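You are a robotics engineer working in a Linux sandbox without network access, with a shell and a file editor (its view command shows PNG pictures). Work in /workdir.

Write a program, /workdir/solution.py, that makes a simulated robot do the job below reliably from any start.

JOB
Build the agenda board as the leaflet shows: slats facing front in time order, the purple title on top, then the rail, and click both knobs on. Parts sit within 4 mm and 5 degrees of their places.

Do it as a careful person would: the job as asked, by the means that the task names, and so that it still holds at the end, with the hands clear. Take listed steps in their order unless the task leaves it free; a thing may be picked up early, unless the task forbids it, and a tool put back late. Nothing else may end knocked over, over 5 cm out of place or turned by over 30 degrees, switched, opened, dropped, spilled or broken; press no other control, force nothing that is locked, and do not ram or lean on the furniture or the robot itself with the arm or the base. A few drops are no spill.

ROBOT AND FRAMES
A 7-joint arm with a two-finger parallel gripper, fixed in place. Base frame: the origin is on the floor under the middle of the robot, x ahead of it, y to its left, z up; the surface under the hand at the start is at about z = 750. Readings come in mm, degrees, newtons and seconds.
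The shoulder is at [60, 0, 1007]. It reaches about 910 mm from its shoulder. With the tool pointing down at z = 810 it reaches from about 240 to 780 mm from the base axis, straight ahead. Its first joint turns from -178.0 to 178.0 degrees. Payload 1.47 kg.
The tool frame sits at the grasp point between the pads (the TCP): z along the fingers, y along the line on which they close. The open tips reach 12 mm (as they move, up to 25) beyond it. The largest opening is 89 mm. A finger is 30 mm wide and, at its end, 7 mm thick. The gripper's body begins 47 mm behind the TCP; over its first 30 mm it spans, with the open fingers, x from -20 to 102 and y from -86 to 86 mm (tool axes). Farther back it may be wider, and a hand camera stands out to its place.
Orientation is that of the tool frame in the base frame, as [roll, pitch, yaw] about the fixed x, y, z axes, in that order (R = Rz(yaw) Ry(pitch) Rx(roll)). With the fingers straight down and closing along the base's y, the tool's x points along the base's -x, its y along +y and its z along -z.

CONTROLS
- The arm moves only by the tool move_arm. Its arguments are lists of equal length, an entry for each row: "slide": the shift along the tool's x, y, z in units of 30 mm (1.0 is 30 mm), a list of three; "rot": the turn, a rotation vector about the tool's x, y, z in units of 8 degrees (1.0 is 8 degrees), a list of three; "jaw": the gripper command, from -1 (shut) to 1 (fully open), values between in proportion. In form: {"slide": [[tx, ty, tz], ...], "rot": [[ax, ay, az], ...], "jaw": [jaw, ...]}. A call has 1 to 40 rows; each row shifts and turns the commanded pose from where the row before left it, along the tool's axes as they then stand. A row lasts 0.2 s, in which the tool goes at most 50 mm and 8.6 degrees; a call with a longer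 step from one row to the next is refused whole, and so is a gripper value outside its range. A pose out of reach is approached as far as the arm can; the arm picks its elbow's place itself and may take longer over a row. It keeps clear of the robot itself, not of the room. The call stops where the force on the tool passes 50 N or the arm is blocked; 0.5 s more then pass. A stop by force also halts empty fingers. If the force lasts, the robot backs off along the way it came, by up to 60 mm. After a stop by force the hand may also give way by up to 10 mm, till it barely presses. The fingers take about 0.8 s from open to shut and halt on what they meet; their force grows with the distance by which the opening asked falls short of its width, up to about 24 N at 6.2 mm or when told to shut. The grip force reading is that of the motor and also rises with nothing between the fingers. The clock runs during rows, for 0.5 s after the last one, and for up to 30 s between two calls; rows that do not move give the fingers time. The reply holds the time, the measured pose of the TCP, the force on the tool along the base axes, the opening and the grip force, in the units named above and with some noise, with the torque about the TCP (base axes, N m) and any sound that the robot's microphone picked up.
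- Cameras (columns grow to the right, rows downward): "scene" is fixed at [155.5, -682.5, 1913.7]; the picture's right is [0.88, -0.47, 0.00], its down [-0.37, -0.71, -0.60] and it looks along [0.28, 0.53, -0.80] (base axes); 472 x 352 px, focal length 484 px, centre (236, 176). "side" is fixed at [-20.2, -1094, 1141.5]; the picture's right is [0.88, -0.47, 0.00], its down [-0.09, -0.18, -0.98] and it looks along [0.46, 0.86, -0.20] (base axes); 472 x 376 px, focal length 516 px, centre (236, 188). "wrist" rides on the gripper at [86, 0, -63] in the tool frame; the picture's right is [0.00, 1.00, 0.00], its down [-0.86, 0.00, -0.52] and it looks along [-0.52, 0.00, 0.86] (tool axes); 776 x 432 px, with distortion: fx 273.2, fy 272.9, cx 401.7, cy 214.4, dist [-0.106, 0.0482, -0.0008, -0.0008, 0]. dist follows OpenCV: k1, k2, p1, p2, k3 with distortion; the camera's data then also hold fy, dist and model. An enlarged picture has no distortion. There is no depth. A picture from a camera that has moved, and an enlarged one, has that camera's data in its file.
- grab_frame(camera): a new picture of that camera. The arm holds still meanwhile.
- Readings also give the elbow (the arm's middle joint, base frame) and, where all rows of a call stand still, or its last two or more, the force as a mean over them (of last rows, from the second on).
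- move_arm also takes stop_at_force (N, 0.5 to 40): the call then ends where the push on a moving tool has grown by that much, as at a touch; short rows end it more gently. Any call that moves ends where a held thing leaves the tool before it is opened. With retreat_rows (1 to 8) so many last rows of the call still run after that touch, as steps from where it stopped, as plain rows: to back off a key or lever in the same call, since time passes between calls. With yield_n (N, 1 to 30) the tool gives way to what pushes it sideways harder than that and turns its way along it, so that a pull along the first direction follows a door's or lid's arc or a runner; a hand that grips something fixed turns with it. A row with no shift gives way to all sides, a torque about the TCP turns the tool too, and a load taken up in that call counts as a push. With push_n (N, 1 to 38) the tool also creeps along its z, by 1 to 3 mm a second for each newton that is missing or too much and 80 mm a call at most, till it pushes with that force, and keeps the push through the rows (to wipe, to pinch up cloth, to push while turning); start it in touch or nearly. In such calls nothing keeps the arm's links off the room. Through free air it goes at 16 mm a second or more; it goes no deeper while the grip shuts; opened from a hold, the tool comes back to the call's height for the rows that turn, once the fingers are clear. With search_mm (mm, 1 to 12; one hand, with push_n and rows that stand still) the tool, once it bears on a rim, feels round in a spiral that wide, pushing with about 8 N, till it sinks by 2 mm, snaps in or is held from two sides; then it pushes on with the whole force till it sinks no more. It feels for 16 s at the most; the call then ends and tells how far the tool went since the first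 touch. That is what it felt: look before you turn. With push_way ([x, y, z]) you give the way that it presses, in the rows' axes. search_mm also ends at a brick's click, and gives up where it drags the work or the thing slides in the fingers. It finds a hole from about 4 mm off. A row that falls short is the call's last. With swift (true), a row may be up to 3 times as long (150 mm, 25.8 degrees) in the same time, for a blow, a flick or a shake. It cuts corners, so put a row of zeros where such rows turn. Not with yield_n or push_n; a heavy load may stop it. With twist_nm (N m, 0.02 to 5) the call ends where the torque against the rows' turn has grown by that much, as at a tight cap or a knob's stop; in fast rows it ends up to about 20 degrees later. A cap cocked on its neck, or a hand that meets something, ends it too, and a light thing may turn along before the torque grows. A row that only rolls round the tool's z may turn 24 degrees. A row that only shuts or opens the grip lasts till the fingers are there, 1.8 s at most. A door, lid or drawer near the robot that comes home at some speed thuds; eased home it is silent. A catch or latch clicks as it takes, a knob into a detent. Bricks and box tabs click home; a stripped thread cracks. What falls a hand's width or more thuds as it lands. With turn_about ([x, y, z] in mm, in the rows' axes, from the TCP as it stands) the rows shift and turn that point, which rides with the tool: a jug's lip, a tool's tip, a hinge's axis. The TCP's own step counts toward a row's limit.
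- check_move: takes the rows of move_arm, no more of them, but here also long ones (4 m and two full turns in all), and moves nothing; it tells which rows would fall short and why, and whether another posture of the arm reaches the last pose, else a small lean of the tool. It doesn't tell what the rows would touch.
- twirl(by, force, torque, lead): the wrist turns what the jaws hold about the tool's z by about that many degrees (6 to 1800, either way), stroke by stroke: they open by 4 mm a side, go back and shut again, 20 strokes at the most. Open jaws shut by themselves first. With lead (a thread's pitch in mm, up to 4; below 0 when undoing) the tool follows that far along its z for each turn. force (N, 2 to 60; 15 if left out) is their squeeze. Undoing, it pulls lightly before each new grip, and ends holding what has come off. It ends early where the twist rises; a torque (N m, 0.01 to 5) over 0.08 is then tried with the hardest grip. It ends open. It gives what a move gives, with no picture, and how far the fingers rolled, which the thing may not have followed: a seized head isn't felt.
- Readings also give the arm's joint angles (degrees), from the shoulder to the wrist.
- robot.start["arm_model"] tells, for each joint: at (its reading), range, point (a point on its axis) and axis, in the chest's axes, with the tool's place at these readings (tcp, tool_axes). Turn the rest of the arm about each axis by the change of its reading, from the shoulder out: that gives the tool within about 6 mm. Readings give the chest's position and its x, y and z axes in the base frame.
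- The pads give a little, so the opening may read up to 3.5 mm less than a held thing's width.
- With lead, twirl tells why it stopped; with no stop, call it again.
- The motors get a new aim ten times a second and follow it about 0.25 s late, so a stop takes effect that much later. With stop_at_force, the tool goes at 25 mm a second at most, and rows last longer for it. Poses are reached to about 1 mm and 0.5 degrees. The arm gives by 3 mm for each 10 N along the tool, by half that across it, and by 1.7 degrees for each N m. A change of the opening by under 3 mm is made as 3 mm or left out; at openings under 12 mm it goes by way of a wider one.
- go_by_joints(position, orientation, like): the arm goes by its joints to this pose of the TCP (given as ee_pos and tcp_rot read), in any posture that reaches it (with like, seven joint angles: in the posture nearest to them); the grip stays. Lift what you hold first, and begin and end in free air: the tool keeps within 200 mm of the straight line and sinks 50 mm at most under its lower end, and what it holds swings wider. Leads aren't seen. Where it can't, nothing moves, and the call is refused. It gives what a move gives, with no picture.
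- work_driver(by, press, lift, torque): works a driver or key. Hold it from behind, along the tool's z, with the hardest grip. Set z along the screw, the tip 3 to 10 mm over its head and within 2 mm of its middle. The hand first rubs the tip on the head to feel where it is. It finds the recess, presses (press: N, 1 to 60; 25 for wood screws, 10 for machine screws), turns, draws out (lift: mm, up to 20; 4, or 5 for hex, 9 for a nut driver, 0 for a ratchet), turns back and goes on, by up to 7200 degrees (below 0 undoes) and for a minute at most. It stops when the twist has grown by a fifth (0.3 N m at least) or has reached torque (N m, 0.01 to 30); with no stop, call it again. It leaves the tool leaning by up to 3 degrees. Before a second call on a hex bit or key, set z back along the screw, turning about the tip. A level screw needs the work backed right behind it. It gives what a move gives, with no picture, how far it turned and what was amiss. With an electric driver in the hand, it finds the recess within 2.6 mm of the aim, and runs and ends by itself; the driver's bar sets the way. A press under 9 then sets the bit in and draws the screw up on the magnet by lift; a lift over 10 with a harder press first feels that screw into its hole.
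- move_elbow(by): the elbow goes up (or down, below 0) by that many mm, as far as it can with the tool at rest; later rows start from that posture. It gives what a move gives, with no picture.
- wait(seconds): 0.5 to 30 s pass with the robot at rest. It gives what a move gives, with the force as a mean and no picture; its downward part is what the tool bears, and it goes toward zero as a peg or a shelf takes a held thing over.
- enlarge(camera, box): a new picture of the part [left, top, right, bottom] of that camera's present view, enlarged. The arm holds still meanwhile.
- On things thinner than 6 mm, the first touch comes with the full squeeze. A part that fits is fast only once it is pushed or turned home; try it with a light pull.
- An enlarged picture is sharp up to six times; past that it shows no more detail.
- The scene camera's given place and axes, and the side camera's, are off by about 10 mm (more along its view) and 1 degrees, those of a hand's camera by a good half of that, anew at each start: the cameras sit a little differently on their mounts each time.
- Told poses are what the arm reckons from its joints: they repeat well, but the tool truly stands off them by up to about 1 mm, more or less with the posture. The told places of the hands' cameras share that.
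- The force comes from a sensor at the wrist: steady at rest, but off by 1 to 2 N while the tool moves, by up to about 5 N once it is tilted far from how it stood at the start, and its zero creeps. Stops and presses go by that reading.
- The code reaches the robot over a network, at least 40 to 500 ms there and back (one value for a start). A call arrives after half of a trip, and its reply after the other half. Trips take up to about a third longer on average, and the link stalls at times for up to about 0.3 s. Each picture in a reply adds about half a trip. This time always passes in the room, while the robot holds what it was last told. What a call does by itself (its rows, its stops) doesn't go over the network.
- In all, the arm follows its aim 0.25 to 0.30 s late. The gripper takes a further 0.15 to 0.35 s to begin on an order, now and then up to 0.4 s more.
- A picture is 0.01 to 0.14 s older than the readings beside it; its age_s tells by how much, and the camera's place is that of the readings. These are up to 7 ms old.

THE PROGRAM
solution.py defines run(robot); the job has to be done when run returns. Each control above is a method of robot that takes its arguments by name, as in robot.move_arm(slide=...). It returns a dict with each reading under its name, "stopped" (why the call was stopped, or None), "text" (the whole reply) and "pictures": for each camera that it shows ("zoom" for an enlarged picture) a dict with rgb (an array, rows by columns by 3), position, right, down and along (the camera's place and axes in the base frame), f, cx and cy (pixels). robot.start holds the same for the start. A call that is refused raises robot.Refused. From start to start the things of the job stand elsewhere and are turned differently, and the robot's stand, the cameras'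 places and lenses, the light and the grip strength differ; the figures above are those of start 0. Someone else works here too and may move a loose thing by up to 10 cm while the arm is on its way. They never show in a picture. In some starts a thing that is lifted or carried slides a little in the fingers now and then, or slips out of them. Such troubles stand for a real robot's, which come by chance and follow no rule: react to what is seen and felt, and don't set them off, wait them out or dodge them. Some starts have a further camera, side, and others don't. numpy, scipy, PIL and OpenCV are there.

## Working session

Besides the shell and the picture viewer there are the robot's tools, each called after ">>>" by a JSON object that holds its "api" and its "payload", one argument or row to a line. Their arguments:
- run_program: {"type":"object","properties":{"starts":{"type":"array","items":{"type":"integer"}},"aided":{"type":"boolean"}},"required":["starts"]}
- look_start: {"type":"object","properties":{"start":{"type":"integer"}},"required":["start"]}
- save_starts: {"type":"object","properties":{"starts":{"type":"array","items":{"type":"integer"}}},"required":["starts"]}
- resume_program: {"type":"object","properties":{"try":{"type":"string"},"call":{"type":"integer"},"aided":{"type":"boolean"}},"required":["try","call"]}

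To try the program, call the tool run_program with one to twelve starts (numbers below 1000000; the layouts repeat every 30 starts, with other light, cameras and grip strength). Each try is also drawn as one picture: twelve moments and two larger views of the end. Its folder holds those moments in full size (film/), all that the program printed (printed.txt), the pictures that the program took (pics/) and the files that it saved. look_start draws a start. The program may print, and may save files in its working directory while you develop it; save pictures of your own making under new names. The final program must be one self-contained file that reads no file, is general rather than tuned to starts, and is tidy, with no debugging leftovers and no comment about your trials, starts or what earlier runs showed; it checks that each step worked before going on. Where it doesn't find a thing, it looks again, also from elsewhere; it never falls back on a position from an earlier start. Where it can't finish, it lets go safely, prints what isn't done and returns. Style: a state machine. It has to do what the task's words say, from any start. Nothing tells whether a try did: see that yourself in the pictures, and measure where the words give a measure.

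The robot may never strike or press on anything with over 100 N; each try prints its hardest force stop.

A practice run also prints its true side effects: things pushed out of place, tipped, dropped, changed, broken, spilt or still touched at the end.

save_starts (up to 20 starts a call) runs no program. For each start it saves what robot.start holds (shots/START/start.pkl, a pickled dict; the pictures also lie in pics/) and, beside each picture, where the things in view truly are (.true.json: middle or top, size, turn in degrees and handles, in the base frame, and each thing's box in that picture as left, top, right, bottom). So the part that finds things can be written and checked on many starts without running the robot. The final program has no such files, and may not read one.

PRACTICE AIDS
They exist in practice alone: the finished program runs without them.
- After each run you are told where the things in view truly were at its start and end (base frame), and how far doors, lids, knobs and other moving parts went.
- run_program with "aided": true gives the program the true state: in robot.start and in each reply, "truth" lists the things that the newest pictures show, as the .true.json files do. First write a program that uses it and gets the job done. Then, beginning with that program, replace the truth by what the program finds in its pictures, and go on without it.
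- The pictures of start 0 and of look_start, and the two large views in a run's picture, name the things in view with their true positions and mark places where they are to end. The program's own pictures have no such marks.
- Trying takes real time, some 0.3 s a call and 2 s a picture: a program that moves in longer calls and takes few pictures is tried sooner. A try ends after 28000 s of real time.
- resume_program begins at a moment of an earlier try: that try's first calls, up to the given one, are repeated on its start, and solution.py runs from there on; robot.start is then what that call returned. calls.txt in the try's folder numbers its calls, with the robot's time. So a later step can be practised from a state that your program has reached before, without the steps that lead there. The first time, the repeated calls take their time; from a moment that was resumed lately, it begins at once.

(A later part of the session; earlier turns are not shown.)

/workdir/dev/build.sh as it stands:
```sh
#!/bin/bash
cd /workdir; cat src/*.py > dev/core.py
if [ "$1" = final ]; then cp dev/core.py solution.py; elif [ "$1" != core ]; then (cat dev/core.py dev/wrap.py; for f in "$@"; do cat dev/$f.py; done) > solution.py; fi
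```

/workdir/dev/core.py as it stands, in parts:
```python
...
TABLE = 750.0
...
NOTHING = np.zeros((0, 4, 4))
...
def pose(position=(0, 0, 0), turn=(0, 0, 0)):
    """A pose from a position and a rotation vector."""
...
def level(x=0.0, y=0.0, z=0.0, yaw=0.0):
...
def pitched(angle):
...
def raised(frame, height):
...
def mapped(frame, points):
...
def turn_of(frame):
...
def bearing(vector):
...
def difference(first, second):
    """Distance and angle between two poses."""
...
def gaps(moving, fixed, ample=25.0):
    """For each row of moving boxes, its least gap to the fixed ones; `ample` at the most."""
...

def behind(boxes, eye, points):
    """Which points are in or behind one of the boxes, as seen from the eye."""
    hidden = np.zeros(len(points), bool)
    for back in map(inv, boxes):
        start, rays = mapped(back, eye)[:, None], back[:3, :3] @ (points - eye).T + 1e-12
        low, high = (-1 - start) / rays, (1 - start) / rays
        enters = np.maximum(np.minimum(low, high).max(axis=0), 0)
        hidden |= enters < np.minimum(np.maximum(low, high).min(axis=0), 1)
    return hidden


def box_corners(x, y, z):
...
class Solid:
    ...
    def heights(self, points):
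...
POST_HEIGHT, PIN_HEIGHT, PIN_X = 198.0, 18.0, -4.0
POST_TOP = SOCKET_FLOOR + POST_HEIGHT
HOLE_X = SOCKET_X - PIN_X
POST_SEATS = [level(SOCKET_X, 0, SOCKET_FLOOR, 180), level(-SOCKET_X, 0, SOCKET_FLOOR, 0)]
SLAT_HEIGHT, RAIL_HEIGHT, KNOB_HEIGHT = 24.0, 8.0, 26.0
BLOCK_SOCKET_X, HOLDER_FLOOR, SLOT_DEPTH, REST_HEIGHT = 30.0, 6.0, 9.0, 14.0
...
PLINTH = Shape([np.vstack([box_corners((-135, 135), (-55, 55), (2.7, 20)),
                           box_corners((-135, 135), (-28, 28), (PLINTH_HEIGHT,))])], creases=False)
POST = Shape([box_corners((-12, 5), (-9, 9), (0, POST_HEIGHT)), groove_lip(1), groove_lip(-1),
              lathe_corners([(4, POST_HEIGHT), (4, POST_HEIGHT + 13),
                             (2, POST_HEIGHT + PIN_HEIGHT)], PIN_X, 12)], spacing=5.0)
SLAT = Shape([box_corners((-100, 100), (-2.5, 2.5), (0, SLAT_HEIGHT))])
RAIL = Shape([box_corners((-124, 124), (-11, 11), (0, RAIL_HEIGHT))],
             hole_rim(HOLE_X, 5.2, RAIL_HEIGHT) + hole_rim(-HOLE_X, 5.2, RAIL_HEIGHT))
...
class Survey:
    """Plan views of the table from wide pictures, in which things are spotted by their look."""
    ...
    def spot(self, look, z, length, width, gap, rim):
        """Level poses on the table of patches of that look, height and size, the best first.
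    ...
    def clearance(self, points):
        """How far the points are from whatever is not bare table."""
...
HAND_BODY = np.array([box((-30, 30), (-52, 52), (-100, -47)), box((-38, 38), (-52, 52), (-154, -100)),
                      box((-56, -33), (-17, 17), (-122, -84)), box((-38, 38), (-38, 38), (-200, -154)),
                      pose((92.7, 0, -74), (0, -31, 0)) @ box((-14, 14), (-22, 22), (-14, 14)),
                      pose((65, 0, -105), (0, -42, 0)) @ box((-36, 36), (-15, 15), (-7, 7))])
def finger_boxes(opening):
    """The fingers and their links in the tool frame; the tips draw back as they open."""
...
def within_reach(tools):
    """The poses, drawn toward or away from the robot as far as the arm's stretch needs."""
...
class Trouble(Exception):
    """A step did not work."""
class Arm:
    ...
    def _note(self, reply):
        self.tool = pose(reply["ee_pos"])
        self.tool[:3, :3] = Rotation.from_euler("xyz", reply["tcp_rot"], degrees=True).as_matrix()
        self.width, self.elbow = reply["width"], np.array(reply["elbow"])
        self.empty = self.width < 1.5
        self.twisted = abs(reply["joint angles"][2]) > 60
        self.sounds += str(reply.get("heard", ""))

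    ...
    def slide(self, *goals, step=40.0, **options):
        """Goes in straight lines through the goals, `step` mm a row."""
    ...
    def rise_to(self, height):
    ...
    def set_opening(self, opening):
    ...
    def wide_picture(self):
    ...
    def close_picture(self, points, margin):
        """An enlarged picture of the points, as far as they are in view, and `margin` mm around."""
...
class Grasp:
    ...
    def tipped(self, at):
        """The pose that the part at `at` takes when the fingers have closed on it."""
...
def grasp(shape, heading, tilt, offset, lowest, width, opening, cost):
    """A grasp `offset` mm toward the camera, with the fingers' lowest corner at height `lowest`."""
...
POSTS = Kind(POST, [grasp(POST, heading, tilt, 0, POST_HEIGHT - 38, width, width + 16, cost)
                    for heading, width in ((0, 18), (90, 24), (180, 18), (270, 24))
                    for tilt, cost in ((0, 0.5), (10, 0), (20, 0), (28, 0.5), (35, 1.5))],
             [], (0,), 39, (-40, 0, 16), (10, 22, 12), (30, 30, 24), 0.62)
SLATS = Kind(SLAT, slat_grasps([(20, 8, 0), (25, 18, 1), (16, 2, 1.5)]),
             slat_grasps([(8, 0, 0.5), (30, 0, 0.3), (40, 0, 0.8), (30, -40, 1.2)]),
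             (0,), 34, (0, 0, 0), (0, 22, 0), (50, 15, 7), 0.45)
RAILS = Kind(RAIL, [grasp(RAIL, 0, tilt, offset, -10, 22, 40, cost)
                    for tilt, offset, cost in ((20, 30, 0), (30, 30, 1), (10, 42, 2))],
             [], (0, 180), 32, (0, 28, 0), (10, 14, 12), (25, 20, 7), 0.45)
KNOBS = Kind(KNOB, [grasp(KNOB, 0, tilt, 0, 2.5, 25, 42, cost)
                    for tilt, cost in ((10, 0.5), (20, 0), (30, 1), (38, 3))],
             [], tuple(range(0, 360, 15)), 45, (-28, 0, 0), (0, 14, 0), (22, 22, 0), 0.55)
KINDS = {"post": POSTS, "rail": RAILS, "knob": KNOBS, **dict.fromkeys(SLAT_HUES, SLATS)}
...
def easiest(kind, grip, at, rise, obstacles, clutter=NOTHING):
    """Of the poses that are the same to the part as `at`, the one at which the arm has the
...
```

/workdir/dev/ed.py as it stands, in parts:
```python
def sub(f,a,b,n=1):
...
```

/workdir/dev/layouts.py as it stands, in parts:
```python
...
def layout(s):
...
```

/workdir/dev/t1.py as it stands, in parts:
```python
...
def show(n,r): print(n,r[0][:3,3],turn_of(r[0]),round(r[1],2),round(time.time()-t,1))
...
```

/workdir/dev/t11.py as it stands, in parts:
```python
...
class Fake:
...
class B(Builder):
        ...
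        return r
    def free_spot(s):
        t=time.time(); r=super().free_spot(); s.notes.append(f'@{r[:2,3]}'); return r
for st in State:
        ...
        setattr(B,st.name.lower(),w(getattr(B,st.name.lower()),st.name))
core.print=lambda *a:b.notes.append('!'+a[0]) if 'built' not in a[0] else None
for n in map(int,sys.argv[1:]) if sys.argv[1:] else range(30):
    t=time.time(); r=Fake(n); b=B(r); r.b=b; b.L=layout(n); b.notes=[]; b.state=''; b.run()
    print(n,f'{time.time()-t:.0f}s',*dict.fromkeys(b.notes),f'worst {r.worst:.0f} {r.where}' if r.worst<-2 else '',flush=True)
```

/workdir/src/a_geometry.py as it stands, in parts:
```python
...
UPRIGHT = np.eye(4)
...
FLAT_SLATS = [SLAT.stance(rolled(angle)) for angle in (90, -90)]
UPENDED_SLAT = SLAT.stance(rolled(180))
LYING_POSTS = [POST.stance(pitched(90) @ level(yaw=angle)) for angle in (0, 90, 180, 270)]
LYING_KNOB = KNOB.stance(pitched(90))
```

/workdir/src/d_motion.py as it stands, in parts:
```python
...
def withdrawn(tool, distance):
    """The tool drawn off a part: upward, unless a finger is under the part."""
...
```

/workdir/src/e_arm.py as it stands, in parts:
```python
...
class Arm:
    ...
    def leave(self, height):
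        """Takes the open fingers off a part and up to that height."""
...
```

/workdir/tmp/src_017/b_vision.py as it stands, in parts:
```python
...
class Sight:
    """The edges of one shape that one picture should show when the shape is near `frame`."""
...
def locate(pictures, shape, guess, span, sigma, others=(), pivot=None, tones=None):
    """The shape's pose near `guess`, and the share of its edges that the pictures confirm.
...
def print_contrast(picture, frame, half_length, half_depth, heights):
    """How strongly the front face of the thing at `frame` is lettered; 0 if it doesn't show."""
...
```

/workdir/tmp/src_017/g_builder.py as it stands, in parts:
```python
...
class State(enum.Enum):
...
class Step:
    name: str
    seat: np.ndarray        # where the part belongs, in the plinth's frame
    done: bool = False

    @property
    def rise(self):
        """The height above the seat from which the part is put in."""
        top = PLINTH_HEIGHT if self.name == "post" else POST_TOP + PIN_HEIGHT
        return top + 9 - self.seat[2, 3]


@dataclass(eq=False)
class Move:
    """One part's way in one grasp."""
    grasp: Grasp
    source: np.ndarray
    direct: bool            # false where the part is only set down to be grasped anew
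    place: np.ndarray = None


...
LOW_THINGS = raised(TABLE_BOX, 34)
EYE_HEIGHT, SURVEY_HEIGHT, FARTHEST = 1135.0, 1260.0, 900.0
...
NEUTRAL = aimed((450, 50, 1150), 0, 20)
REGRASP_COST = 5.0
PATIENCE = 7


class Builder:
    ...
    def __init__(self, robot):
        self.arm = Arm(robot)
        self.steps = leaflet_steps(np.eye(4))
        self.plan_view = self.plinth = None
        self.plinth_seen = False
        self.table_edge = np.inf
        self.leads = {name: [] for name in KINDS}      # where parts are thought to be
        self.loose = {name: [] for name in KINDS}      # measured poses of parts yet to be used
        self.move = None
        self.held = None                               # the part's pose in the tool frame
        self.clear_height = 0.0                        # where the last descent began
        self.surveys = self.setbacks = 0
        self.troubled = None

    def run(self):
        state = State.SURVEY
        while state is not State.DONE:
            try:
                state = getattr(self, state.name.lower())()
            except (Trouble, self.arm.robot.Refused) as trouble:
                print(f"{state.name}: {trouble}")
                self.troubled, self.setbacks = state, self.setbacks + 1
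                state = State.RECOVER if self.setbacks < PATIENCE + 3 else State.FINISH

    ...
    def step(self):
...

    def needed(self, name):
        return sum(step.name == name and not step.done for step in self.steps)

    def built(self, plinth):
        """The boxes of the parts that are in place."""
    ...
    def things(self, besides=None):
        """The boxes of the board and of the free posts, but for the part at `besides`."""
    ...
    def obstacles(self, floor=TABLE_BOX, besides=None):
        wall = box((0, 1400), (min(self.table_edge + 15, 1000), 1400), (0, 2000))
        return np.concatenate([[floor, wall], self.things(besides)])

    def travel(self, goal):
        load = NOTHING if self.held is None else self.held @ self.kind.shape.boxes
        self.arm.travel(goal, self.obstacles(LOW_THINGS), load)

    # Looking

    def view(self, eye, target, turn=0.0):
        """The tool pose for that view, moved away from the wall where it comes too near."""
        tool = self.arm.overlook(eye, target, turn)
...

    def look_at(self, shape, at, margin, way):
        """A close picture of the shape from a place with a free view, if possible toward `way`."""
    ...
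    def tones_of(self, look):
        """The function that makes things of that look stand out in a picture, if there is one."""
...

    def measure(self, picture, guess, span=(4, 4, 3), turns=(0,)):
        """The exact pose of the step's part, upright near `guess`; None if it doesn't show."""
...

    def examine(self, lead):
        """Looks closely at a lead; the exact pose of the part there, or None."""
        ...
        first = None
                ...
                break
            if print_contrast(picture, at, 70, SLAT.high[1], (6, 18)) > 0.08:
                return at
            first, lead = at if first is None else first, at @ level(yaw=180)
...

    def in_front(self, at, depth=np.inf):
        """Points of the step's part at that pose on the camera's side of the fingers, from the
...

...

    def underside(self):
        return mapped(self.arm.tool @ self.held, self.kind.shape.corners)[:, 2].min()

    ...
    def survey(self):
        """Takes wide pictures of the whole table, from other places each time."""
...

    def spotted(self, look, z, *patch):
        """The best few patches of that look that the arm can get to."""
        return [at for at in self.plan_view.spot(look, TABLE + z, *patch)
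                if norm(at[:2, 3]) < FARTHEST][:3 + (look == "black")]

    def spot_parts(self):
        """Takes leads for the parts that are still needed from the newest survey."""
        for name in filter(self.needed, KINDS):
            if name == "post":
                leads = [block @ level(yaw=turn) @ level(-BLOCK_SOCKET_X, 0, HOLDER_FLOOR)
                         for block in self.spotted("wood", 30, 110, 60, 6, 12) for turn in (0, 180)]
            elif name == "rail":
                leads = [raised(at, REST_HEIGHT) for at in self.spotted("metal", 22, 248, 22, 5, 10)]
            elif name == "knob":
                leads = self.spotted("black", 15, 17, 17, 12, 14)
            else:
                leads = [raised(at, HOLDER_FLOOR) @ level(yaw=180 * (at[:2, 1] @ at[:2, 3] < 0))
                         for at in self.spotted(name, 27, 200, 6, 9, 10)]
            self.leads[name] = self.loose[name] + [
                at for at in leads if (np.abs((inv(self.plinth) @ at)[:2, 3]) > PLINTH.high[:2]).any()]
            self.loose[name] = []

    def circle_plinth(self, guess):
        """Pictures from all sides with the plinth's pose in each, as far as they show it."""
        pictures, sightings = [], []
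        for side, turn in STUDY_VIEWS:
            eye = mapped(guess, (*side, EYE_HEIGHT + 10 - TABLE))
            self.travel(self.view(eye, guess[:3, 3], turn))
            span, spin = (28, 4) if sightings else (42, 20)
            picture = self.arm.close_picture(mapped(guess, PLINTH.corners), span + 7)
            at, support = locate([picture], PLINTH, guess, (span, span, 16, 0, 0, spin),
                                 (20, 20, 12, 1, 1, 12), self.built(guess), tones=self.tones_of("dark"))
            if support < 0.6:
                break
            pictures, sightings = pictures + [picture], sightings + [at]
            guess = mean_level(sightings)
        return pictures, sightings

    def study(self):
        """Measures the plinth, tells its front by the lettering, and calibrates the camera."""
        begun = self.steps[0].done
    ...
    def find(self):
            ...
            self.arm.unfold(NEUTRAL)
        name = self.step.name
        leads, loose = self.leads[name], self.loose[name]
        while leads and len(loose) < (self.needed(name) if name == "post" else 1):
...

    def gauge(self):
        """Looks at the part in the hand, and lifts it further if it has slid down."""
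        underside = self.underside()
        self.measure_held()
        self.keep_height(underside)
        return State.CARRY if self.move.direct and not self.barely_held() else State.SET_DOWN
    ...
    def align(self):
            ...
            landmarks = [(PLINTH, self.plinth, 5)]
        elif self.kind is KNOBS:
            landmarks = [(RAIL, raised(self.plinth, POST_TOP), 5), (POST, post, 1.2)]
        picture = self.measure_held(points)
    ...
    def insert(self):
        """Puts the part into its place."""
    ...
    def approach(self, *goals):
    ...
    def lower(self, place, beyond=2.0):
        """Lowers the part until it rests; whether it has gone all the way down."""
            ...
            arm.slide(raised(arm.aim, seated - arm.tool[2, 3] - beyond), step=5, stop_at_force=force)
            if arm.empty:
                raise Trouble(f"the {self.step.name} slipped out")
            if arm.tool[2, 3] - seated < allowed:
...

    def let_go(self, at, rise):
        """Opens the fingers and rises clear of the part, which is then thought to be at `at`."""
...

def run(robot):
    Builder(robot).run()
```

```bash
cd /workdir/dev && cat > /tmp/e2.py <<'EOF'
from ed import sub
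s=open('/workdir/src/g_builder.py').read()
def rep(start,end,new):
    global s
    i=s.index(start); j=s.index(end,i)
    s=s[:i]+new+s[j:]
def one(a,b):
    global s
    assert a in s,a
    s=s.replace(a,b,1)
one('''    place: np.ndarray = None
''','''    clutter: np.ndarray     # boxes for what stands around the source
    place: np.ndarray = None
''')
one('''REGRASP_COST = 5.0
PATIENCE = 7
''','''PATIENCE = 10
''')
rep('        self.move = None\n','    def run(self):','''        self.left_at = {}                              # where the hand last let go of a part
        self.astray = set()                            # parts that may lie anywhere, in any way
        self.move = None
        self.held = None                               # the part's pose in the tool frame
        self.clear_height = 0.0                        # where the last descent began
        self.spread = np.zeros(2)                      # how the posts' tops stand apart beyond plan
        self.surveys = self.setbacks = 0
        self.troubled = None
        self.failures = []                             # tool poses of this step's failed grasps

''')
one('''    def needed(self, name):''','''    @property
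    def seat(self):
        return self.plinth @ self.step.seat

    @property
    def front(self):
        return bearing(-self.plinth[:3, 1])

    def offset(self, at):
        """How far the corners of the step's part at that pose are from where they belong."""
        corners = self.kind.shape.corners
        return min(norm(mapped(at @ level(yaw=turn) - self.seat, corners), axis=1).max()
                   for turn in self.kind.symmetries)

    def needed(self, name):''')
rep('    def travel(self, goal):','    # Looking','''    def travel(self, goal):
        load = NOTHING if self.held is None else self.held @ self.kind.shape.boxes
        clutter = NOTHING if self.move is None else self.move.clutter
        self.arm.travel(goal, np.concatenate([self.obstacles(LOW_THINGS), clutter]), load)

''')
rep('    def measure(self, picture','    def examine(self, lead):','''    def coloured(self, picture, at, others):
        """Whether the step's part at that pose stands out by its colour, if it is a slat."""
        return self.kind is not SLATS or Sight(picture, SLAT, at, others).contrast(
            inv(picture.camera) @ at, self.tones_of(self.step.name)(picture)) > 0.3

    def measure(self, picture, guess, span=(4, 4, 3), turns=(0,)):
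        """The exact pose of the step's part near `guess`; None if it doesn't show."""
        kind, others = self.kind, self.things(besides=guess)
        along, sideways, spin = np.minimum(span, kind.doubt)
        at, support = max((locate([picture], kind.shape, guess @ level(yaw=turn),
                                  (along, sideways, 0, 0, 0, spin), (along, sideways, 0.7, 0.2, 0.2, spin),
                                  others, kind.shape.centre(guess), self.tones_of(self.step.name))
                           for turn in turns), key=lambda result: result[1])
        return at if support > kind.proof and self.coloured(picture, at, others) else None

''')
one('''            if print_contrast(picture, at, 70, SLAT.high[1], (6, 18)) > 0.08:
''','''            if lettering([picture], at) > 0:
''')
rep('    def in_front(self','    def underside(self):','''    def search(self, lead):
        """Looks at a lead from two sides; the pose of the part there however it lies, or None."""
        kind, shape, tones = self.kind, self.kind.shape, self.tones_of(self.step.name)
        centre, board = shape.centre(lead), np.concatenate([self.plinth @ PLINTH.boxes, self.built(self.plinth)])
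        pictures = [self.look_at(shape, lead, 50, bearing(side * centre[:3, 1])) for side in (1, -1)]
        ground = raised(centre, shape.heights(lead)[0] - centre[2, 3])
        fits = []
        for stance, sigma in kind.stances:
            at = ground @ stance
            if difference(shape.centre(at), centre)[0] < 30:
                for span in (np.multiply(sigma, (1, 1, 1, 0, 1, 1)), np.minimum(sigma, (3, 3, 3, 20, 2, 2))):
                    at, support = locate(pictures, shape, at, span, sigma, board, shape.centre(at), tones)
                fits.append((at, support))
        at, support = max(fits, key=lambda fit: fit[1], default=(None, 0.0))
        if support < kind.proof + 0.1 or not any(self.coloured(picture, at, board) for picture in pictures):
            return None
        return self.right_way_round(at, pictures) if kind is SLATS else at

    def right_way_round(self, at, pictures):
        """Of the four poses in which a slat fills the same space, the one that agrees best with
        its print and with the way its ends pointed before."""
        before = self.left_at.get(self.step.name, np.zeros((4, 4)))[:3, 0]
        ways = [at @ pose(SLAT.middle, turn) @ pose(-SLAT.middle) for turn in (np.zeros(3), *180 * np.eye(3))]
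        return max(ways, key=lambda way: 4 * lettering(pictures, way) + way[:3, 0] @ before + 0.3 * way[2, 2])

    def measure_spread(self):
        """Measures the posts' tops, which may lean apart by more than the rail's holes allow."""
        picture = self.look_at(SLAT, raised(self.plinth, POST_TOP - SLAT_HEIGHT), 17, self.front)
        posts = [self.plinth @ seat for seat in POST_SEATS]
        fits = [locate([picture], POST, post, (4, 4, 0, 0, 0, 0), (3, 3, 0, 0.1, 0.1, 0.5),
                       self.things(besides=post), raised(post, POST_HEIGHT)) for post in posts]
        if min(support for _, support in fits) > 0.5:
            right, left = [mapped(at - post, (0, 0, POST_HEIGHT)) for (at, _), post in zip(fits, posts)]
            self.spread = (right - left) @ self.plinth[:3, :2]

    # The part in the hand

    def between_pads(self):
        """The tool's frame without the grasp's tilt: x along the part, toward the camera."""
        return self.arm.tool @ pitched(-self.move.grasp.tilt)

    def in_front(self, at, depth=np.inf):
        """Points of the step's part at that pose on the camera's side of the fingers, from the
        farthest one to `depth` mm nearer."""
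        points = mapped(inv(self.between_pads()) @ at, self.kind.shape.points)
        points = points[points[:, 0] > min(-14, points[:, 0].max() - 14)]
        reach = norm(points, axis=1)
        return mapped(self.between_pads(), points[reach > reach.max() - depth])

    def measure_held(self, also=np.zeros((0, 3)), others=()):
        """Measures how the part sits in the hand: snugly as before, slid and tipped, or as the
        grasp was planned. Returns the picture of its far end, which takes in the points `also`."""
        arm, kind, name = self.arm, self.kind, self.step.name
        expected, pivot = arm.tool @ self.held, self.between_pads()
        pictures = [arm.close_picture(np.vstack([self.in_front(expected, 26), also]), 7)]
        if kind in (POSTS, RAILS):
            pictures.append(arm.close_picture(self.in_front(expected), 10))

        def fit(guess, span, sigma):
            return locate(pictures, kind.shape, guess, span, sigma, others, pivot, self.tones_of(name))

        forward, sink, tip = kind.play
        snug = (1.2, 1.2, 0, 0, min(tip, 1.2), 0), (1, 1, forward / 10, 0.2, tip / 6, 0.3)
        at, support = fit(expected, *snug)
        unmoved = difference(at @ inv(expected) @ pivot, pivot)[0] < 1.9
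        if support < 0.8 or not unmoved:
            rival = max(fit(expected, (forward, 1.2, sink, 0, tip, 0), (forward / 2, 1, 8, 0.2, tip / 2, 0.3)),
                        fit(arm.tool @ inv(self.move.grasp.frame), *snug), key=lambda result: result[1])
            if rival[1] > support + 0.12 * unmoved:
                at, support = rival
        if support < 0.45:
            raise Trouble(f"the {name} doesn't show in the hand")
        self.held = inv(arm.tool) @ at
        return pictures[0]

    def barely_held(self):
        """Whether the part has slid so far that the fingers have little left of it."""
        grip = self.move.grasp
        return (grip.stance @ (inv(self.held) - grip.frame))[2, 3] > max(grip.hover - 23, 4)

    def slipped_out(self):
        return self.held is not None and self.arm.width < self.move.grasp.width / 2 - 1

''')
rep('    def spotted(self','    def circle_plinth','''    def spotted(self, look, z, *patch):
        """The best few patches of that look that the arm can get to."""
        return [at for at in self.plan_view.spot(look, TABLE + z, *patch)
                if norm(at[:2, 3]) < FARTHEST][:3 + (look == "black")]

    def usual_leads(self, name):
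        """Poses of the part as it is laid out, beside the plinth."""
        if name == "post":
            leads = [block @ level(yaw=turn) @ level(-BLOCK_SOCKET_X, 0, HOLDER_FLOOR)
                     for block in self.spotted("wood", 30, 110, 60, 6, 12) for turn in (0, 180)]
        elif name == "rail":
            leads = [raised(at, REST_HEIGHT) for at in self.spotted("metal", 22, 248, 22, 5, 10)]
        elif name == "knob":
            leads = self.spotted("black", 15, 17, 17, 12, 14)
        else:
            leads = [raised(at, HOLDER_FLOOR) @ level(yaw=180 * (at[:2, 1] @ at[:2, 3] < 0))
                     for at in self.spotted(name, 27, 200, 6, 9, 10)]
        return [at for at in leads if (np.abs((inv(self.plinth) @ at)[:2, 3]) > PLINTH.high[:2]).any()]

    def stray_leads(self, name):
        """Poses in which the part may have come to rest after a fall."""
        near = self.left_at.get(name, self.plinth)
        if name == "post":
            leads = [*self.spotted("metal", POST_HEIGHT, 12, 12, 12, 14, near),
                     *[at @ LYING_POSTS[0] for at in self.spotted("metal", 20, 200, 20, 5, 10, near)]]
        elif name == "rail":
            leads = [raised(at, REST_HEIGHT) for at in self.spotted("metal", 14, 248, 22, 8, 10, near)]
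        elif name == "knob":
            leads = self.spotted("black", 15, 17, 17, 12, 14, near)
        else:
            leads = [*[raised(at, 17) for at in self.spotted(name, 18, 200, 14, 22, 10, near)],
                     raised(self.plinth, POST_TOP)]
        return [at for at in leads if difference(at, near)[0] < 600]

    def spot_parts(self):
        """Takes leads for the parts that are still needed from the newest survey."""
        for name in filter(self.needed, KINDS):
            known = [self.left_at[name]] if name in self.left_at else []
            strays = self.stray_leads(name) if name in self.astray else []
            self.leads[name], self.loose[name] = known + self.loose[name] + strays + self.usual_leads(name), []

''')
rep('        name = self.step.name\n        leads, loose','    def gauge(self):','''        if self.kind is RAILS:
            self.measure_spread()
        name = self.step.name
        leads, loose = self.leads[name], self.loose[name]
        used = [self.plinth @ step.seat for step in self.steps if step.done and step.name == name]
        while leads and len(loose) < (self.needed(name) if name == "post" else 1):
            at = self.search(leads[0]) if name in self.astray else self.examine(leads[0])
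            leads.pop(0)
            if at is not None and all(difference(at, other)[0] > 15 for other in loose + used):
                if self.kind is not KNOBS and self.offset(at) < 6:
                    return self.next_step()
                loose.append(at)
        if not loose:
            if self.troubled is State.FIND:
                self.astray.add(name)
            raise Trouble(f"the {name} was not found")
        return State.PLAN

    # Moving a part

    def placing(self, grip, besides=None):
        """The part's pose in its place that suits the grasp best, and the strain there."""
        return easiest(self.kind, grip, self.seat, self.step.rise, self.obstacles(besides=besides))

    def prospects(self, besides=None):
        """Each grasp with the cost of bringing the part into its place from it, the cheapest
        first, and with whether that is done without grasping anew."""
        kind = self.kind
        costs = [self.placing(grip, besides)[1] for grip in kind.grasps]
        detour = REGRASP_COST + min(grip.cost + cost for grip, cost in zip(kind.grasps, costs))
        return sorted(((grip.cost + min(cost, detour), grip, cost < detour) for grip, cost
                       in itertools.zip_longest(kind.grasps + kind.fetching, costs, fillvalue=np.inf)),
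                      key=lambda prospect: prospect[0])

    def clutter_around(self, at):
        """Boxes for what stands around the step's part, unless a holder gives it room."""
        if self.kind is not KNOBS and self.step.name not in self.astray:
            return NOTHING
        view = Survey([*self.plan_view.pictures, self.arm.wide_picture()], self.built(self.plinth))
        return view.clutter(mapped(at, self.kind.shape.points[::3]))

    def plan(self):
        """Chooses the part and the grasp, and whether it has to be grasped anew on the way."""
        kind, least = self.kind, np.inf
        for at in self.loose[self.step.name]:
            obstacles, clutter = self.obstacles(besides=at), self.clutter_around(at)
            for onward, grip, direct in self.prospects(at):
                if onward < least:
                    source, cost = easiest(kind, grip, grip.tipped(at), kind.lift, obstacles, clutter,
                                           self.failures)
                    if onward + cost < least:
                        least = onward + cost
                        self.move = Move(grip, source @ inv(grip.tipped(UPRIGHT)), direct, clutter)
        if least == np.inf:
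            raise Trouble(f"the {self.step.name} or its place is out of reach")
        return State.PICK

    def pick(self):
        """Makes sure from close by that the part is still there, grips it and lifts it."""
        arm, kind, name, move, grip = self.arm, self.kind, self.step.name, self.move, self.move.grasp
        goal, hand = grip.tipped(move.source) @ grip.frame, [*HAND_BODY, *finger_boxes(grip.opening)]
        lift = max(headroom(goal @ hand, move.clutter, kind.lift),
                   headroom(move.source @ kind.shape.boxes, self.things(besides=move.source), kind.lift))
        arm.set_opening(grip.opening)
        self.travel(within_reach(withdrawn(goal, max(grip.hover, lift))))
        self.clear_height = arm.aim[2, 3]
        source = self.measure(arm.close_picture(self.in_front(move.source), 10), move.source)
        if source is None:
            raise Trouble(f"the {name} is no longer there")
        move.source, goal = source, grip.tipped(source) @ grip.frame
        if not arm.slide(withdrawn(goal, grip.hover - 2), goal, step=5, stop_at_force=4):
            raise Trouble(f"the fingers touched something beside the {name}")
        if grip.feel and not arm.slide(raised(goal, -grip.feel), step=1.5, stop_at_force=3):
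            arm.slide(raised(arm.aim, 1.5))
        arm.set_opening(0)
        if not grip.width - 3.5 < arm.width < grip.width + 1.5:
            raise Trouble(f"the fingers missed the {name}")
        error = inv(arm.tool) @ goal
        self.held = pose(error[:3, 3] * (1, 0, 1), turn_of(error) * (0, 1, 0)) @ inv(grip.frame)
        self.loose[name] = [at for at in self.loose[name] if difference(at, source)[0] > 12]
        if not arm.slide(raised(arm.aim, lift), step=5, stop_at_force=12) and not self.slipped_out():
            self.lower(source, beyond=0)
            self.let_go(source)
            raise Trouble(f"the {name} did not come free")
        return State.GAUGE

''')
one('''        underside = self.underside()
        self.measure_held()
''','''        if self.slipped_out():
            raise Trouble(f"the {self.step.name} slipped out")
        underside = self.underside()
        self.measure_held()
''')
one('''        elif self.kind is KNOBS:
            landmarks = [(RAIL''','''        elif self.kind is RAILS:
            midway = np.sign((inv(self.plinth) @ post)[0, 3]) * -self.spread / 2
            skew = np.degrees(self.spread[1] / (2 * HOLE_X))
            place = self.plinth @ level(*midway, 0, skew) @ inv(self.plinth) @ place
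        elif self.kind is KNOBS:
            landmarks = [(RAIL''')
one('''            if arm.empty:
                raise''','''            if self.slipped_out():
                raise''')
rep('    def let_go(self','def run(robot):\n    Builder','''    def let_go(self, at, height=0.0):
        """Opens the fingers and takes them clear of the part, which is then thought to be at
        `at`, and up to that height at least."""
        arm, grip, name = self.arm, self.move.grasp, self.step.name
        arm.set_opening(grip.opening)
        self.held, self.left_at[name] = None, at
        self.leads[name].insert(0, at)
        arm.leave(max(height, arm.aim[2, 3] + grip.hover, self.kind.shape.heights(at)[1] + 38))

    def release(self):
        """Lets go, once a picture shows that the part has not tipped in the fingers."""
        arm = self.arm
        if self.kind in (POSTS, RAILS):
            self.measure_held(others=self.things())
            if (arm.tool @ self.held)[2, 2] < np.cos(np.radians(3.5 if self.kind is POSTS else 2.0)):
                raise Trouble(f"the {self.step.name} has tipped on its way in")
        self.let_go(self.move.place, arm.aim[2, 3] + self.step.rise)
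        return State.CHECK

    def check(self):
        """Looks at the board from the front: the part has to show in its place."""
        name = self.step.name
        sightings = (self.measure(self.look_at(self.kind.shape, self.seat, 15, self.front + turn), self.seat)
                     for turn in (0, 45, -45))
        at = next((at for at in sightings if at is not None), None)
        if at is None or (self.kind is not KNOBS and self.offset(at) > 4):
            self.astray.add(name)
            raise Trouble(f"the {name} doesn't show in its place")
        self.leads[name].pop(0)
        return self.next_step()

    def next_step(self):
        self.left_at.pop(self.step.name, None)
        self.step.done = True
        self.setbacks, self.troubled, self.failures = 0, None, []
        return State.FINISH if self.step is None else State.FIND

    # Grasping anew

    def resting_places(self):
        """Poses in which the held part can be laid down, each with a cost: on bare spots of the
        table, or a slat flat on the posts' tops."""
        grounds = np.array([level(x, y, TABLE, yaw) for x in range(380, 621, 40)
                            for y in range(-360, 361, 40) for yaw in range(0, 360, 30)])
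        cube = box_corners((-1, 1), (-1, 1), (-1, 1))
        points = np.vstack([self.kind.shape.points[::12],
                            *[mapped(part, cube) for part in inv(self.held) @ HAND_BODY]])
        for stance in np.unique([UPRIGHT, self.move.grasp.stance], axis=0):
            outline = mapped(stance, points)[mapped(stance, points)[:, 2] < 45]
            room = self.plan_view.clearance(np.array([mapped(ground, outline) for ground in grounds]))
            for ground, free in zip(grounds, room.min(axis=1)):
                if free > 25:
                    yield 200 / free + difference(ground, self.plinth)[0] / 300, ground @ stance
        if self.kind is SLATS:
            for yaw, stance in itertools.product((0, 180), FLAT_SLATS):
                yield 8.0, self.plinth @ level(0, 0, POST_TOP, yaw) @ stance

    def best_resting_place(self):
        """The resting place from which the held part is best grasped anew."""
        kind, obstacles, prospects = self.kind, self.obstacles(), self.prospects()
        best, least = None, np.inf
        for cost, place in sorted(self.resting_places(), key=lambda option: option[0]):
            if cost + prospects[0][0] + 2 > least:
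                break
            place, strained = easiest(kind, replace(self.move.grasp, frame=inv(self.held), stance=place),
                                      place, kind.lift + 15, obstacles)
            for onward, grip, _ in prospects:
                if cost + strained + onward + 1 < least:
                    total = cost + strained + onward + easiest(kind, grip, place, kind.lift, obstacles)[1]
                    if total < least:
                        best, least = place, total
        if best is None:
            raise Trouble(f"there is no place to lay the {self.step.name} down")
        return best

    def set_down(self):
        """Lays the part down to grasp it anew, or puts it back if it is still over where it was."""
        arm, place = self.arm, self.move.source
        beside_board = self.offset(place) > 60
        still_there = norm((arm.tool @ self.held - place)[:2, 3]) < 8 and (
            self.move.direct or self.barely_held())
        if not (beside_board and still_there):
            if not (beside_board and self.kind is RAILS):
                place = self.best_resting_place()
            self.travel(raised(place, self.kind.lift + 15) @ inv(self.held))
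            with contextlib.suppress(Trouble):
                self.gauge()
        self.clear_height = arm.aim[2, 3]
        self.approach(raised(place, self.kind.lift) @ inv(self.held))
        if not self.lower(place, beyond=8):
            raise Trouble(f"the {self.step.name} can't be set down there")
        self.let_go(place)
        self.setbacks += 1
        return self.next_try()

    # When something goes wrong

    def next_try(self, survey=False):
        if self.setbacks > PATIENCE:
            return State.FINISH
        name = self.step.name
        if survey or not (self.plinth_seen and self.leads[name] + self.loose[name]):
            return State.SURVEY
        self.leads[name][:0], self.loose[name] = self.loose[name], []
        return State.FIND

    def recover(self):
        """Draws the hand back and takes the step up again where that makes sense."""
        arm, move = self.arm, self.move
        if self.slipped_out():
            at_board = self.troubled in (State.INSERT, State.RELEASE)
            below = raised(arm.tool @ self.held, TABLE - self.underside())
            self.astray.add(self.step.name)
            self.let_go(move.place if at_board else below, self.clear_height)
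            return State.CHECK if at_board and self.kind is not KNOBS else self.next_try(survey=True)
        if self.troubled in (State.PICK, State.GAUGE):
            self.failures.append(move.source @ move.grasp.frame)
        if self.held is None:
            arm.set_opening(max(arm.opening, 0 if move is None else move.grasp.opening))
            arm.leave(self.clear_height)
            return self.next_try()
        arm.rise_to(self.clear_height)
        worth_retrying = self.plinth_seen and self.troubled is not State.GAUGE and self.setbacks % 3
        return State.GAUGE if worth_retrying else State.SET_DOWN

    def finish(self):
        """Leaves the hand empty and clear, and tells what is not done."""
        arm, missing = self.arm, [step.name for step in self.steps if not step.done]
        print("Not done: " + ", ".join(missing) if missing else "The agenda board is built.")
        with contextlib.suppress(arm.robot.Refused):
            if self.held is not None:
                arm.slide(raised(arm.aim, TABLE - self.underside()), step=5, stop_at_force=5)
                self.let_go(arm.tool @ self.held)
            arm.rise_to(TABLE + POST_TOP + 80)
        return State.DONE


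''')
open('/workdir/src/g_builder.py','w').write(s)

sub('e','''        self.empty = self.width < 1.5
''','')
s=open('/workdir/src/b_vision.py').read()
s+='''

def lettering(pictures, at):
    """From 1 if the front of a slat at that pose shows print to -1 if it is blank; 0 if unseen."""
    contrast = max(print_contrast(picture, at, 70, SLAT.high[1], (6, 18)) for picture in pictures)
    return np.tanh((contrast - 0.08) / 0.02) if contrast else 0.0
'''
open('/workdir/src/b_vision.py','w').write(s)
sub('a','''def behind(boxes, eye, points):''','''def headroom(boxes, fixed, least):
    """The smallest rise, from `least` on, that takes the boxes clear of the fixed ones."""
    rises = least + np.arange(0.0, 200.0, 10.0)
    return rises[(gaps(np.array([raised(boxes, rise) for rise in rises]), fixed) > 5).argmax()]


def behind(boxes, eye, points):''')
EOF
PYTHONPATH=. python3 /tmp/e2.py && ./build.sh core && grep -n "empty\|free_spot" core.py; awk 'length>110{print FILENAME": "FNR": "length}' core.py; cat layouts.py; cat t13.py
```

```text
1863:        """Leaves the hand empty and clear, and tells what is not done."""
core.py: 1324: 113
core.py: 1387: 111
core.py: 1473: 111
import json,glob,numpy as np
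def layout(s):
    th={}
    for f in glob.glob(f'/workdir/shots/{s%30}/pics/*.true.json'):
        for t in json.load(open(f))['things']: th[(t['name'],tuple(t['centre']))]=t
    L={}
    for (n,c),t in sorted(th.items()): L.setdefault(n,[]).append((np.array(c),t['yaw']))
    return L
# replay in-hand measurements with the new hypotheses on recorded pictures
from rp import *
import sys,re,core,collections
PLAY={'POST':(10,22,12),'RAIL':(10,14,12),'SLAT':(0,22,0),'KNOB':(0,14,0)}
which=sys.argv[1]; mg=float(sys.argv[2]); sups=[]
for f in sorted(glob.glob(f'/workdir/runs/014_*/L*_{which}.pkl')):
    d=pickle.load(open(f,'rb'))
    if tuple(d['span'])!=(0,1.2,0,0,0,0): continue
    ps=[undump(p) for p in d['pics']]; w=d['white']; sh=getattr(core,which)
    for p in ps: p.hand=list(grown(p.hand,mg))
    tones=(lambda q:look_of(q.rgb,w,d['name'])) if d['tones'] else None
    fw,sk,tip=PLAY[which]; g=d['guess']; P=d['pivot']
    a,sa=locate(ps,sh,g,(1.2,1.2,0,0,min(tip,1.2),0),(1,1,fw/10,.2,tip/6,.3),d['others'],P,tones)
    da=inv(P)@a@inv(g)@P
    sups.append(sa)
    if sa<float(sys.argv[3]) or norm(da[:3,3])>1.9:
        b,sb=locate(ps,sh,g,(fw,1.2,sk,0,tip,0),(fw/2,1,8,.2,tip/2,.3),d['others'],P,tones); db=inv(P)@b@inv(g)@P
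        print(f.split('/')[-2][9:],f.split('/')[-1][:4],'%.2f'%sa,da[:3,3].round(1),turn_of(da)[1].round(1),'| %.2f'%sb,db[:3,3].round(1),turn_of(db)[1].round(1))
print(np.percentile(sups,[0,5,25,50,75]),len(sups))
```

```bash
cd /workdir/dev && python3 - <<'EOF'
s=open('t11.py').read()
s=s.replace('''    def free_spot(s):
        t=time.time(); r=super().free_spot(); s.notes.append(f'@{r[:2,3]}'); return r''','''    def best_resting_place(s):
        t=time.time(); r=super().best_resting_place(); s.notes.append(f'@{r[:3,3]}z{r[2,2]:.0f} {time.time()-t:.1f}s'); return r
    def clutter_around(s,at): return NOTHING
    def measure_spread(s): pass
    def search(s,lead):
        for side in (1,-1): s.look_at(s.kind.shape,lead,50,bearing(side*s.kind.shape.centre(lead)[:3,1]))
        return lead''')
s=s.replace("for n in map(int,sys.argv[1:]) if sys.argv[1:] else range(30):","for n in () if __name__!='__main__' else map(int,sys.argv[1:]) if sys.argv[1:] else range(30):")
s=s.replace("core.print=lambda *a:b.notes.append('!'+a[0]) if 'built' not in a[0] else None","core.print=lambda *a:B.cur.notes.append('!'+a[0]) if 'built' not in a[0] else None")
s=s.replace("b.state=''; b.run()","b.state=''; B.cur=b; b.run()")
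open('t11.py','w').write(s)
EOF
(timeout 550 python3 t11.py $(seq 0 14) > /tmp/a.txt 2>&1 &) ; timeout 550 python3 t11.py $(seq 15 29) > /tmp/b.txt 2>&1; sleep 5; cat /tmp/a.txt /tmp/b.txt | cut -c1-260
```

```text
0 4s 
1 5s 
2 4s 
3 4s 
4 4s 
5 5s teal(t20 o8 l8 sp16) 
6 5s 
7 4s 
8 13s teal*(t30 o0 l0 sp51) @[ 540. -360.  750.]z1 0.7s yellow*(t20 o8 l0 sp80) red*(t20 o8 l0 sp53) 
9 4s 
10 6s teal*(t20 o8 l0 sp44) @[ 380. -120.  750.]z1 0.9s worst -6 ('FIND', 'teal', array([ 305.,  -91., 1023.]), 184)
11 4s 
12 5s 
13 4s 
15 3s 
16 4s teal(t20 o8 l8 sp16) 
17 4s teal(t20 o8 l16 sp1) red(t20 o8 l12 sp18) 
18 8s teal*(t20 o8 l0 sp25) @[ 580. -360.  750.]z1 1.1s yellow(t20 o8 l8 sp7) red*(t20 o8 l4 sp68) 
19 4s 
20 8s teal*(t20 o8 l0 sp40) @[380.  40. 750.]z1 1.0s yellow(t20 o8 l8 sp15) red*(t20 o8 l0 sp68) worst -9 ('FIND', 'teal', array([ 303.,   30., 1025.]), 181)
21 3s 
22 4s teal(t20 o8 l-4 sp3) 
23 4s 
24 5s 
25 5s teal(t20 o8 l8 sp20) 
26 4s 
27 4s 
28 3s 
29 5s 
```

```bash
cd /workdir/dev && tail -1 /tmp/a.txt; cat > t21.py <<'EOF'
# dry run: a stray part in a random place and stance
from t11 import *
what=sys.argv[1]; rng=np.random.default_rng(int(sys.argv[2]))
class S(B):
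    def survey(s):
        if s.surveys: return State.FINISH
        B.survey(s); s.surveys=1
        k={'post':int(rng.integers(0,2)),'slat':int(rng.integers(2,9)),'rail':9,'knob':10}[what.split('_')[0]]
        for st in s.steps[:k]: st.done=True; s.leads[st.name].pop(0)
        s.steps=s.steps[:k+1] if what[:4]!='post' else s.steps[:2]
        name=s.step.name; src=s.leads[name].pop(0)
        stance={'post':lambda:UPRIGHT,'post_l':lambda:LYING_POSTS[rng.integers(4)],'slat':lambda:FLAT_SLATS[rng.integers(2)],'slat_u':lambda:UPENDED_SLAT,'slat_s':lambda:UPRIGHT,
                'rail':lambda:UPRIGHT,'knob':lambda:LYING_KNOB}[what]()
        for _ in range(500):
            f=rng.random(); p=f*src[:2,3]+(1-f)*s.plinth[:2,3]+rng.normal(0,25,2)
            at=level(*p,TABLE,rng.random()*360)@stance
            if s.plan_view.clearance(mapped(at,s.kind.shape.points)).min()>15 and (np.abs(mapped(inv(s.plinth),at[:3,3])[:2])>(140,60)).any(): break
        s.leads[name].insert(0,at); s.astray.add(name); s.notes.append(f'{name} at {at[:2,3]} {bearing(s.kind.shape.centre(at)[:3,0]):.0f} plinth {s.plinth[:2,3]} {bearing(s.plinth[:3,0]):.0f}')
        return State.FIND
for n in range(int(sys.argv[3]),30,int(sys.argv[4])):
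    t=time.time(); r=Fake(n); b=S(r); r.b=b; b.L=layout(n); b.notes=[]; b.state=''; B.cur=b; b.run()
    print(n,f'{time.time()-t:.0f}s',*dict.fromkeys(b.notes),f'worst {r.worst:.0f} {r.where}' if r.worst<-2 else '',flush=True)
EOF
(timeout 500 python3 t21.py slat 0 0 1 > /tmp/a.txt 2>&1 &) ; timeout 500 python3 t21.py post_l 0 0 2 > /tmp/b.txt 2>&1; sleep 30; cat /tmp/a.txt /tmp/b.txt | cut -c1-260
```

```text
14 5s 
0 4s orange at [454. 126.] -69 plinth [499. 106.] 172 !PLAN: the orange or its place is out of reach !Not done: orange 
1 5s teal at [489. 232.] 117 plinth [528. 186.] 175 !PLAN: the teal or its place is out of reach !Not done: teal 
2 6s red at [552. 395.] -160 plinth [621. 288.] -177 red*(t90 o30 l0.0 sp133) @[622. 276. 958.]z0 2.5s red*(t30 o0 l0 sp43) @[ 540. -360.  750.]z1 1.0s 
3 6s yellow at [509. 362.] -41 plinth [555. 265.] -22 !PLAN: the yellow or its place is out of reach !Not done: yellow 
4 3s blue at [576. 247.] 16 plinth [586. 166.] 171 blue*(t90 o52 l0.0 sp96) @[588. 178. 958.]z0 1.6s 
5 2s red at [575. 165.] -55 plinth [483. 118.] 134 red*(t90 o30 l0.0 sp68) @[492. 126. 958.]z0 0.8s 
6 3s blue at [574. 262.] -29 plinth [566. 149.] 59 blue*(t90 o52 l0.0 sp42) @[576. 143. 958.]z0 1.3s 
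7 2s blue at [588. 287.] -3 plinth [616. 170.] -7 blue*(t90 o26 l0.0 sp120) @[617. 182. 958.]z0 0.9s 
8 1s orange at [495. 244.] -178 plinth [520. 138.] 18 orange*(t90 o30 l0.0 sp113) @[524. 127. 958.]z0 0.6s 
9 1s yellow at [515. 210.] 162 plinth [423.  35.] -161 yellow*(t90 o30 l0.0 sp95) @[419.  46. 958.]z0 0.7s 
10 3s yellow at [620. 315.] -37 plinth [567. 171.] 3 yellow*(t90 o30 l0.0 sp79) @[566. 183. 958.]z0 1.0s 
11 1s yellow at [596. 202.] 174 plinth [580.  23.] 179 yellow*(t90 o30 l0.0 sp122) @[580.  35. 958.]z0 0.7s 
12 4s yellow at [608.  61.] -48 plinth [584.  53.] 146 !PLAN: the yellow or its place is out of reach !Not done: yellow 
13 3s yellow at [623. 416.] -88 plinth [634. 167.] -39 yellow*(t90 o30 l0.0 sp60) @[642. 176. 958.]z0 1.0s 
14 3s red at [500. 476.] -135 plinth [507. 232.] 61 red*(t90 o30 l0.0 sp130) @[497. 238. 958.]z0 1.3s 
15 2s green at [540. 124.] 2 plinth [475.  38.] -175 green*(t90 o30 l0.0 sp136) @[476.  26. 958.]z0 0.8s 
16 1s purple at [495. 107.] -180 plinth [481.  -1.] 4 purple*(t90 o26 l0.0 sp151) @[480.  11. 958.]z0 0.6s 
17 2s orange at [449. 335.] 115 plinth [503. 157.] -172 orange*(t90 o30 l0.0 sp64) @[501. 169. 958.]z0 0.9s 
0 3s post at [457. 172.] -69 plinth [499. 106.] 172 !PLAN: the post or its place is out of reach !Not done: post 
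2 3s post at [640. 234.] 117 plinth [621. 288.] -177 !PLAN: the post or its place is out of reach !Not done: post 
4 2s post at [732.  98.] -160 plinth [586. 166.] 171 post*(t85 o19 l0.0 sp147) @[ 380. -240.  750.]z1 0.5s 
6 2s post at [666. -66.] 84 plinth [566. 149.] 59 post*(t75 o18 l0.0 sp83) @[380. 200. 750.]z1 1.1s 
8 1s post at [697.  92.] -162 plinth [520. 138.] 18 post*(t75 o18 l0.0 sp2) @[ 580. -360.  750.]z1 0.4s 
10 2s post at [503.  83.] -14 plinth [567. 171.] 3 post*(t75 o18 l0.0 sp107) @[620.   0. 750.]z1 1.0s 
12 3s post at [768. -14.] -116 plinth [584.  53.] 146 post*(t28 o0 l0.0 sp20) @[380. 240. 750.]z1 0.2s post*(t75 o18 l0.0 sp58) @[380. 320. 750.]z1 0.5s 
14 1s post at [740. 109.] -164 plinth [507. 232.] 61 post*(t60 o22 l0.0 sp24) @[380. -40. 750.]z1 0.6s 
16 1s post at [ 688. -195.] 150 plinth [481.  -1.] 4 post*(t60 o22 l0.0 sp48) @[ 620. -160.  750.]z1 0.3s 
18 1s post at [773. 123.] -162 plinth [616. 261.] -12 post*(t60 o22 l0.0 sp22) @[580. 120. 750.]z1 0.4s 
20 2s post at [738. -87.] 153 plinth [619.  56.] 1 post*(t75 o21 l0.0 sp18) @[380. 360. 750.]z1 0.6s 
22 1s post at [ 705. -176.] 116 plinth [519. 154.] -8 post*(t75 o18 l0.0 sp57) @[ 380. -360.  750.]z1 0.8s 
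24 1s post at [ 483. -136.] 69 plinth [443.  36.] -108 post*(t75 o21 l0.0 sp108) @[620. 120. 750.]z1 0.3s 
26 1s post at [ 481. -231.] 54 plinth [566.  76.] 151 post*(t75 o21 l0.0 sp108) @[500. -80. 750.]z1 0.3s 
28 1s post at [753. -91.] -163 plinth [577. -17.] -169 post*(t75 o18 l0.0 sp25) @[ 620. -200.  750.]z1 0.3s 
```

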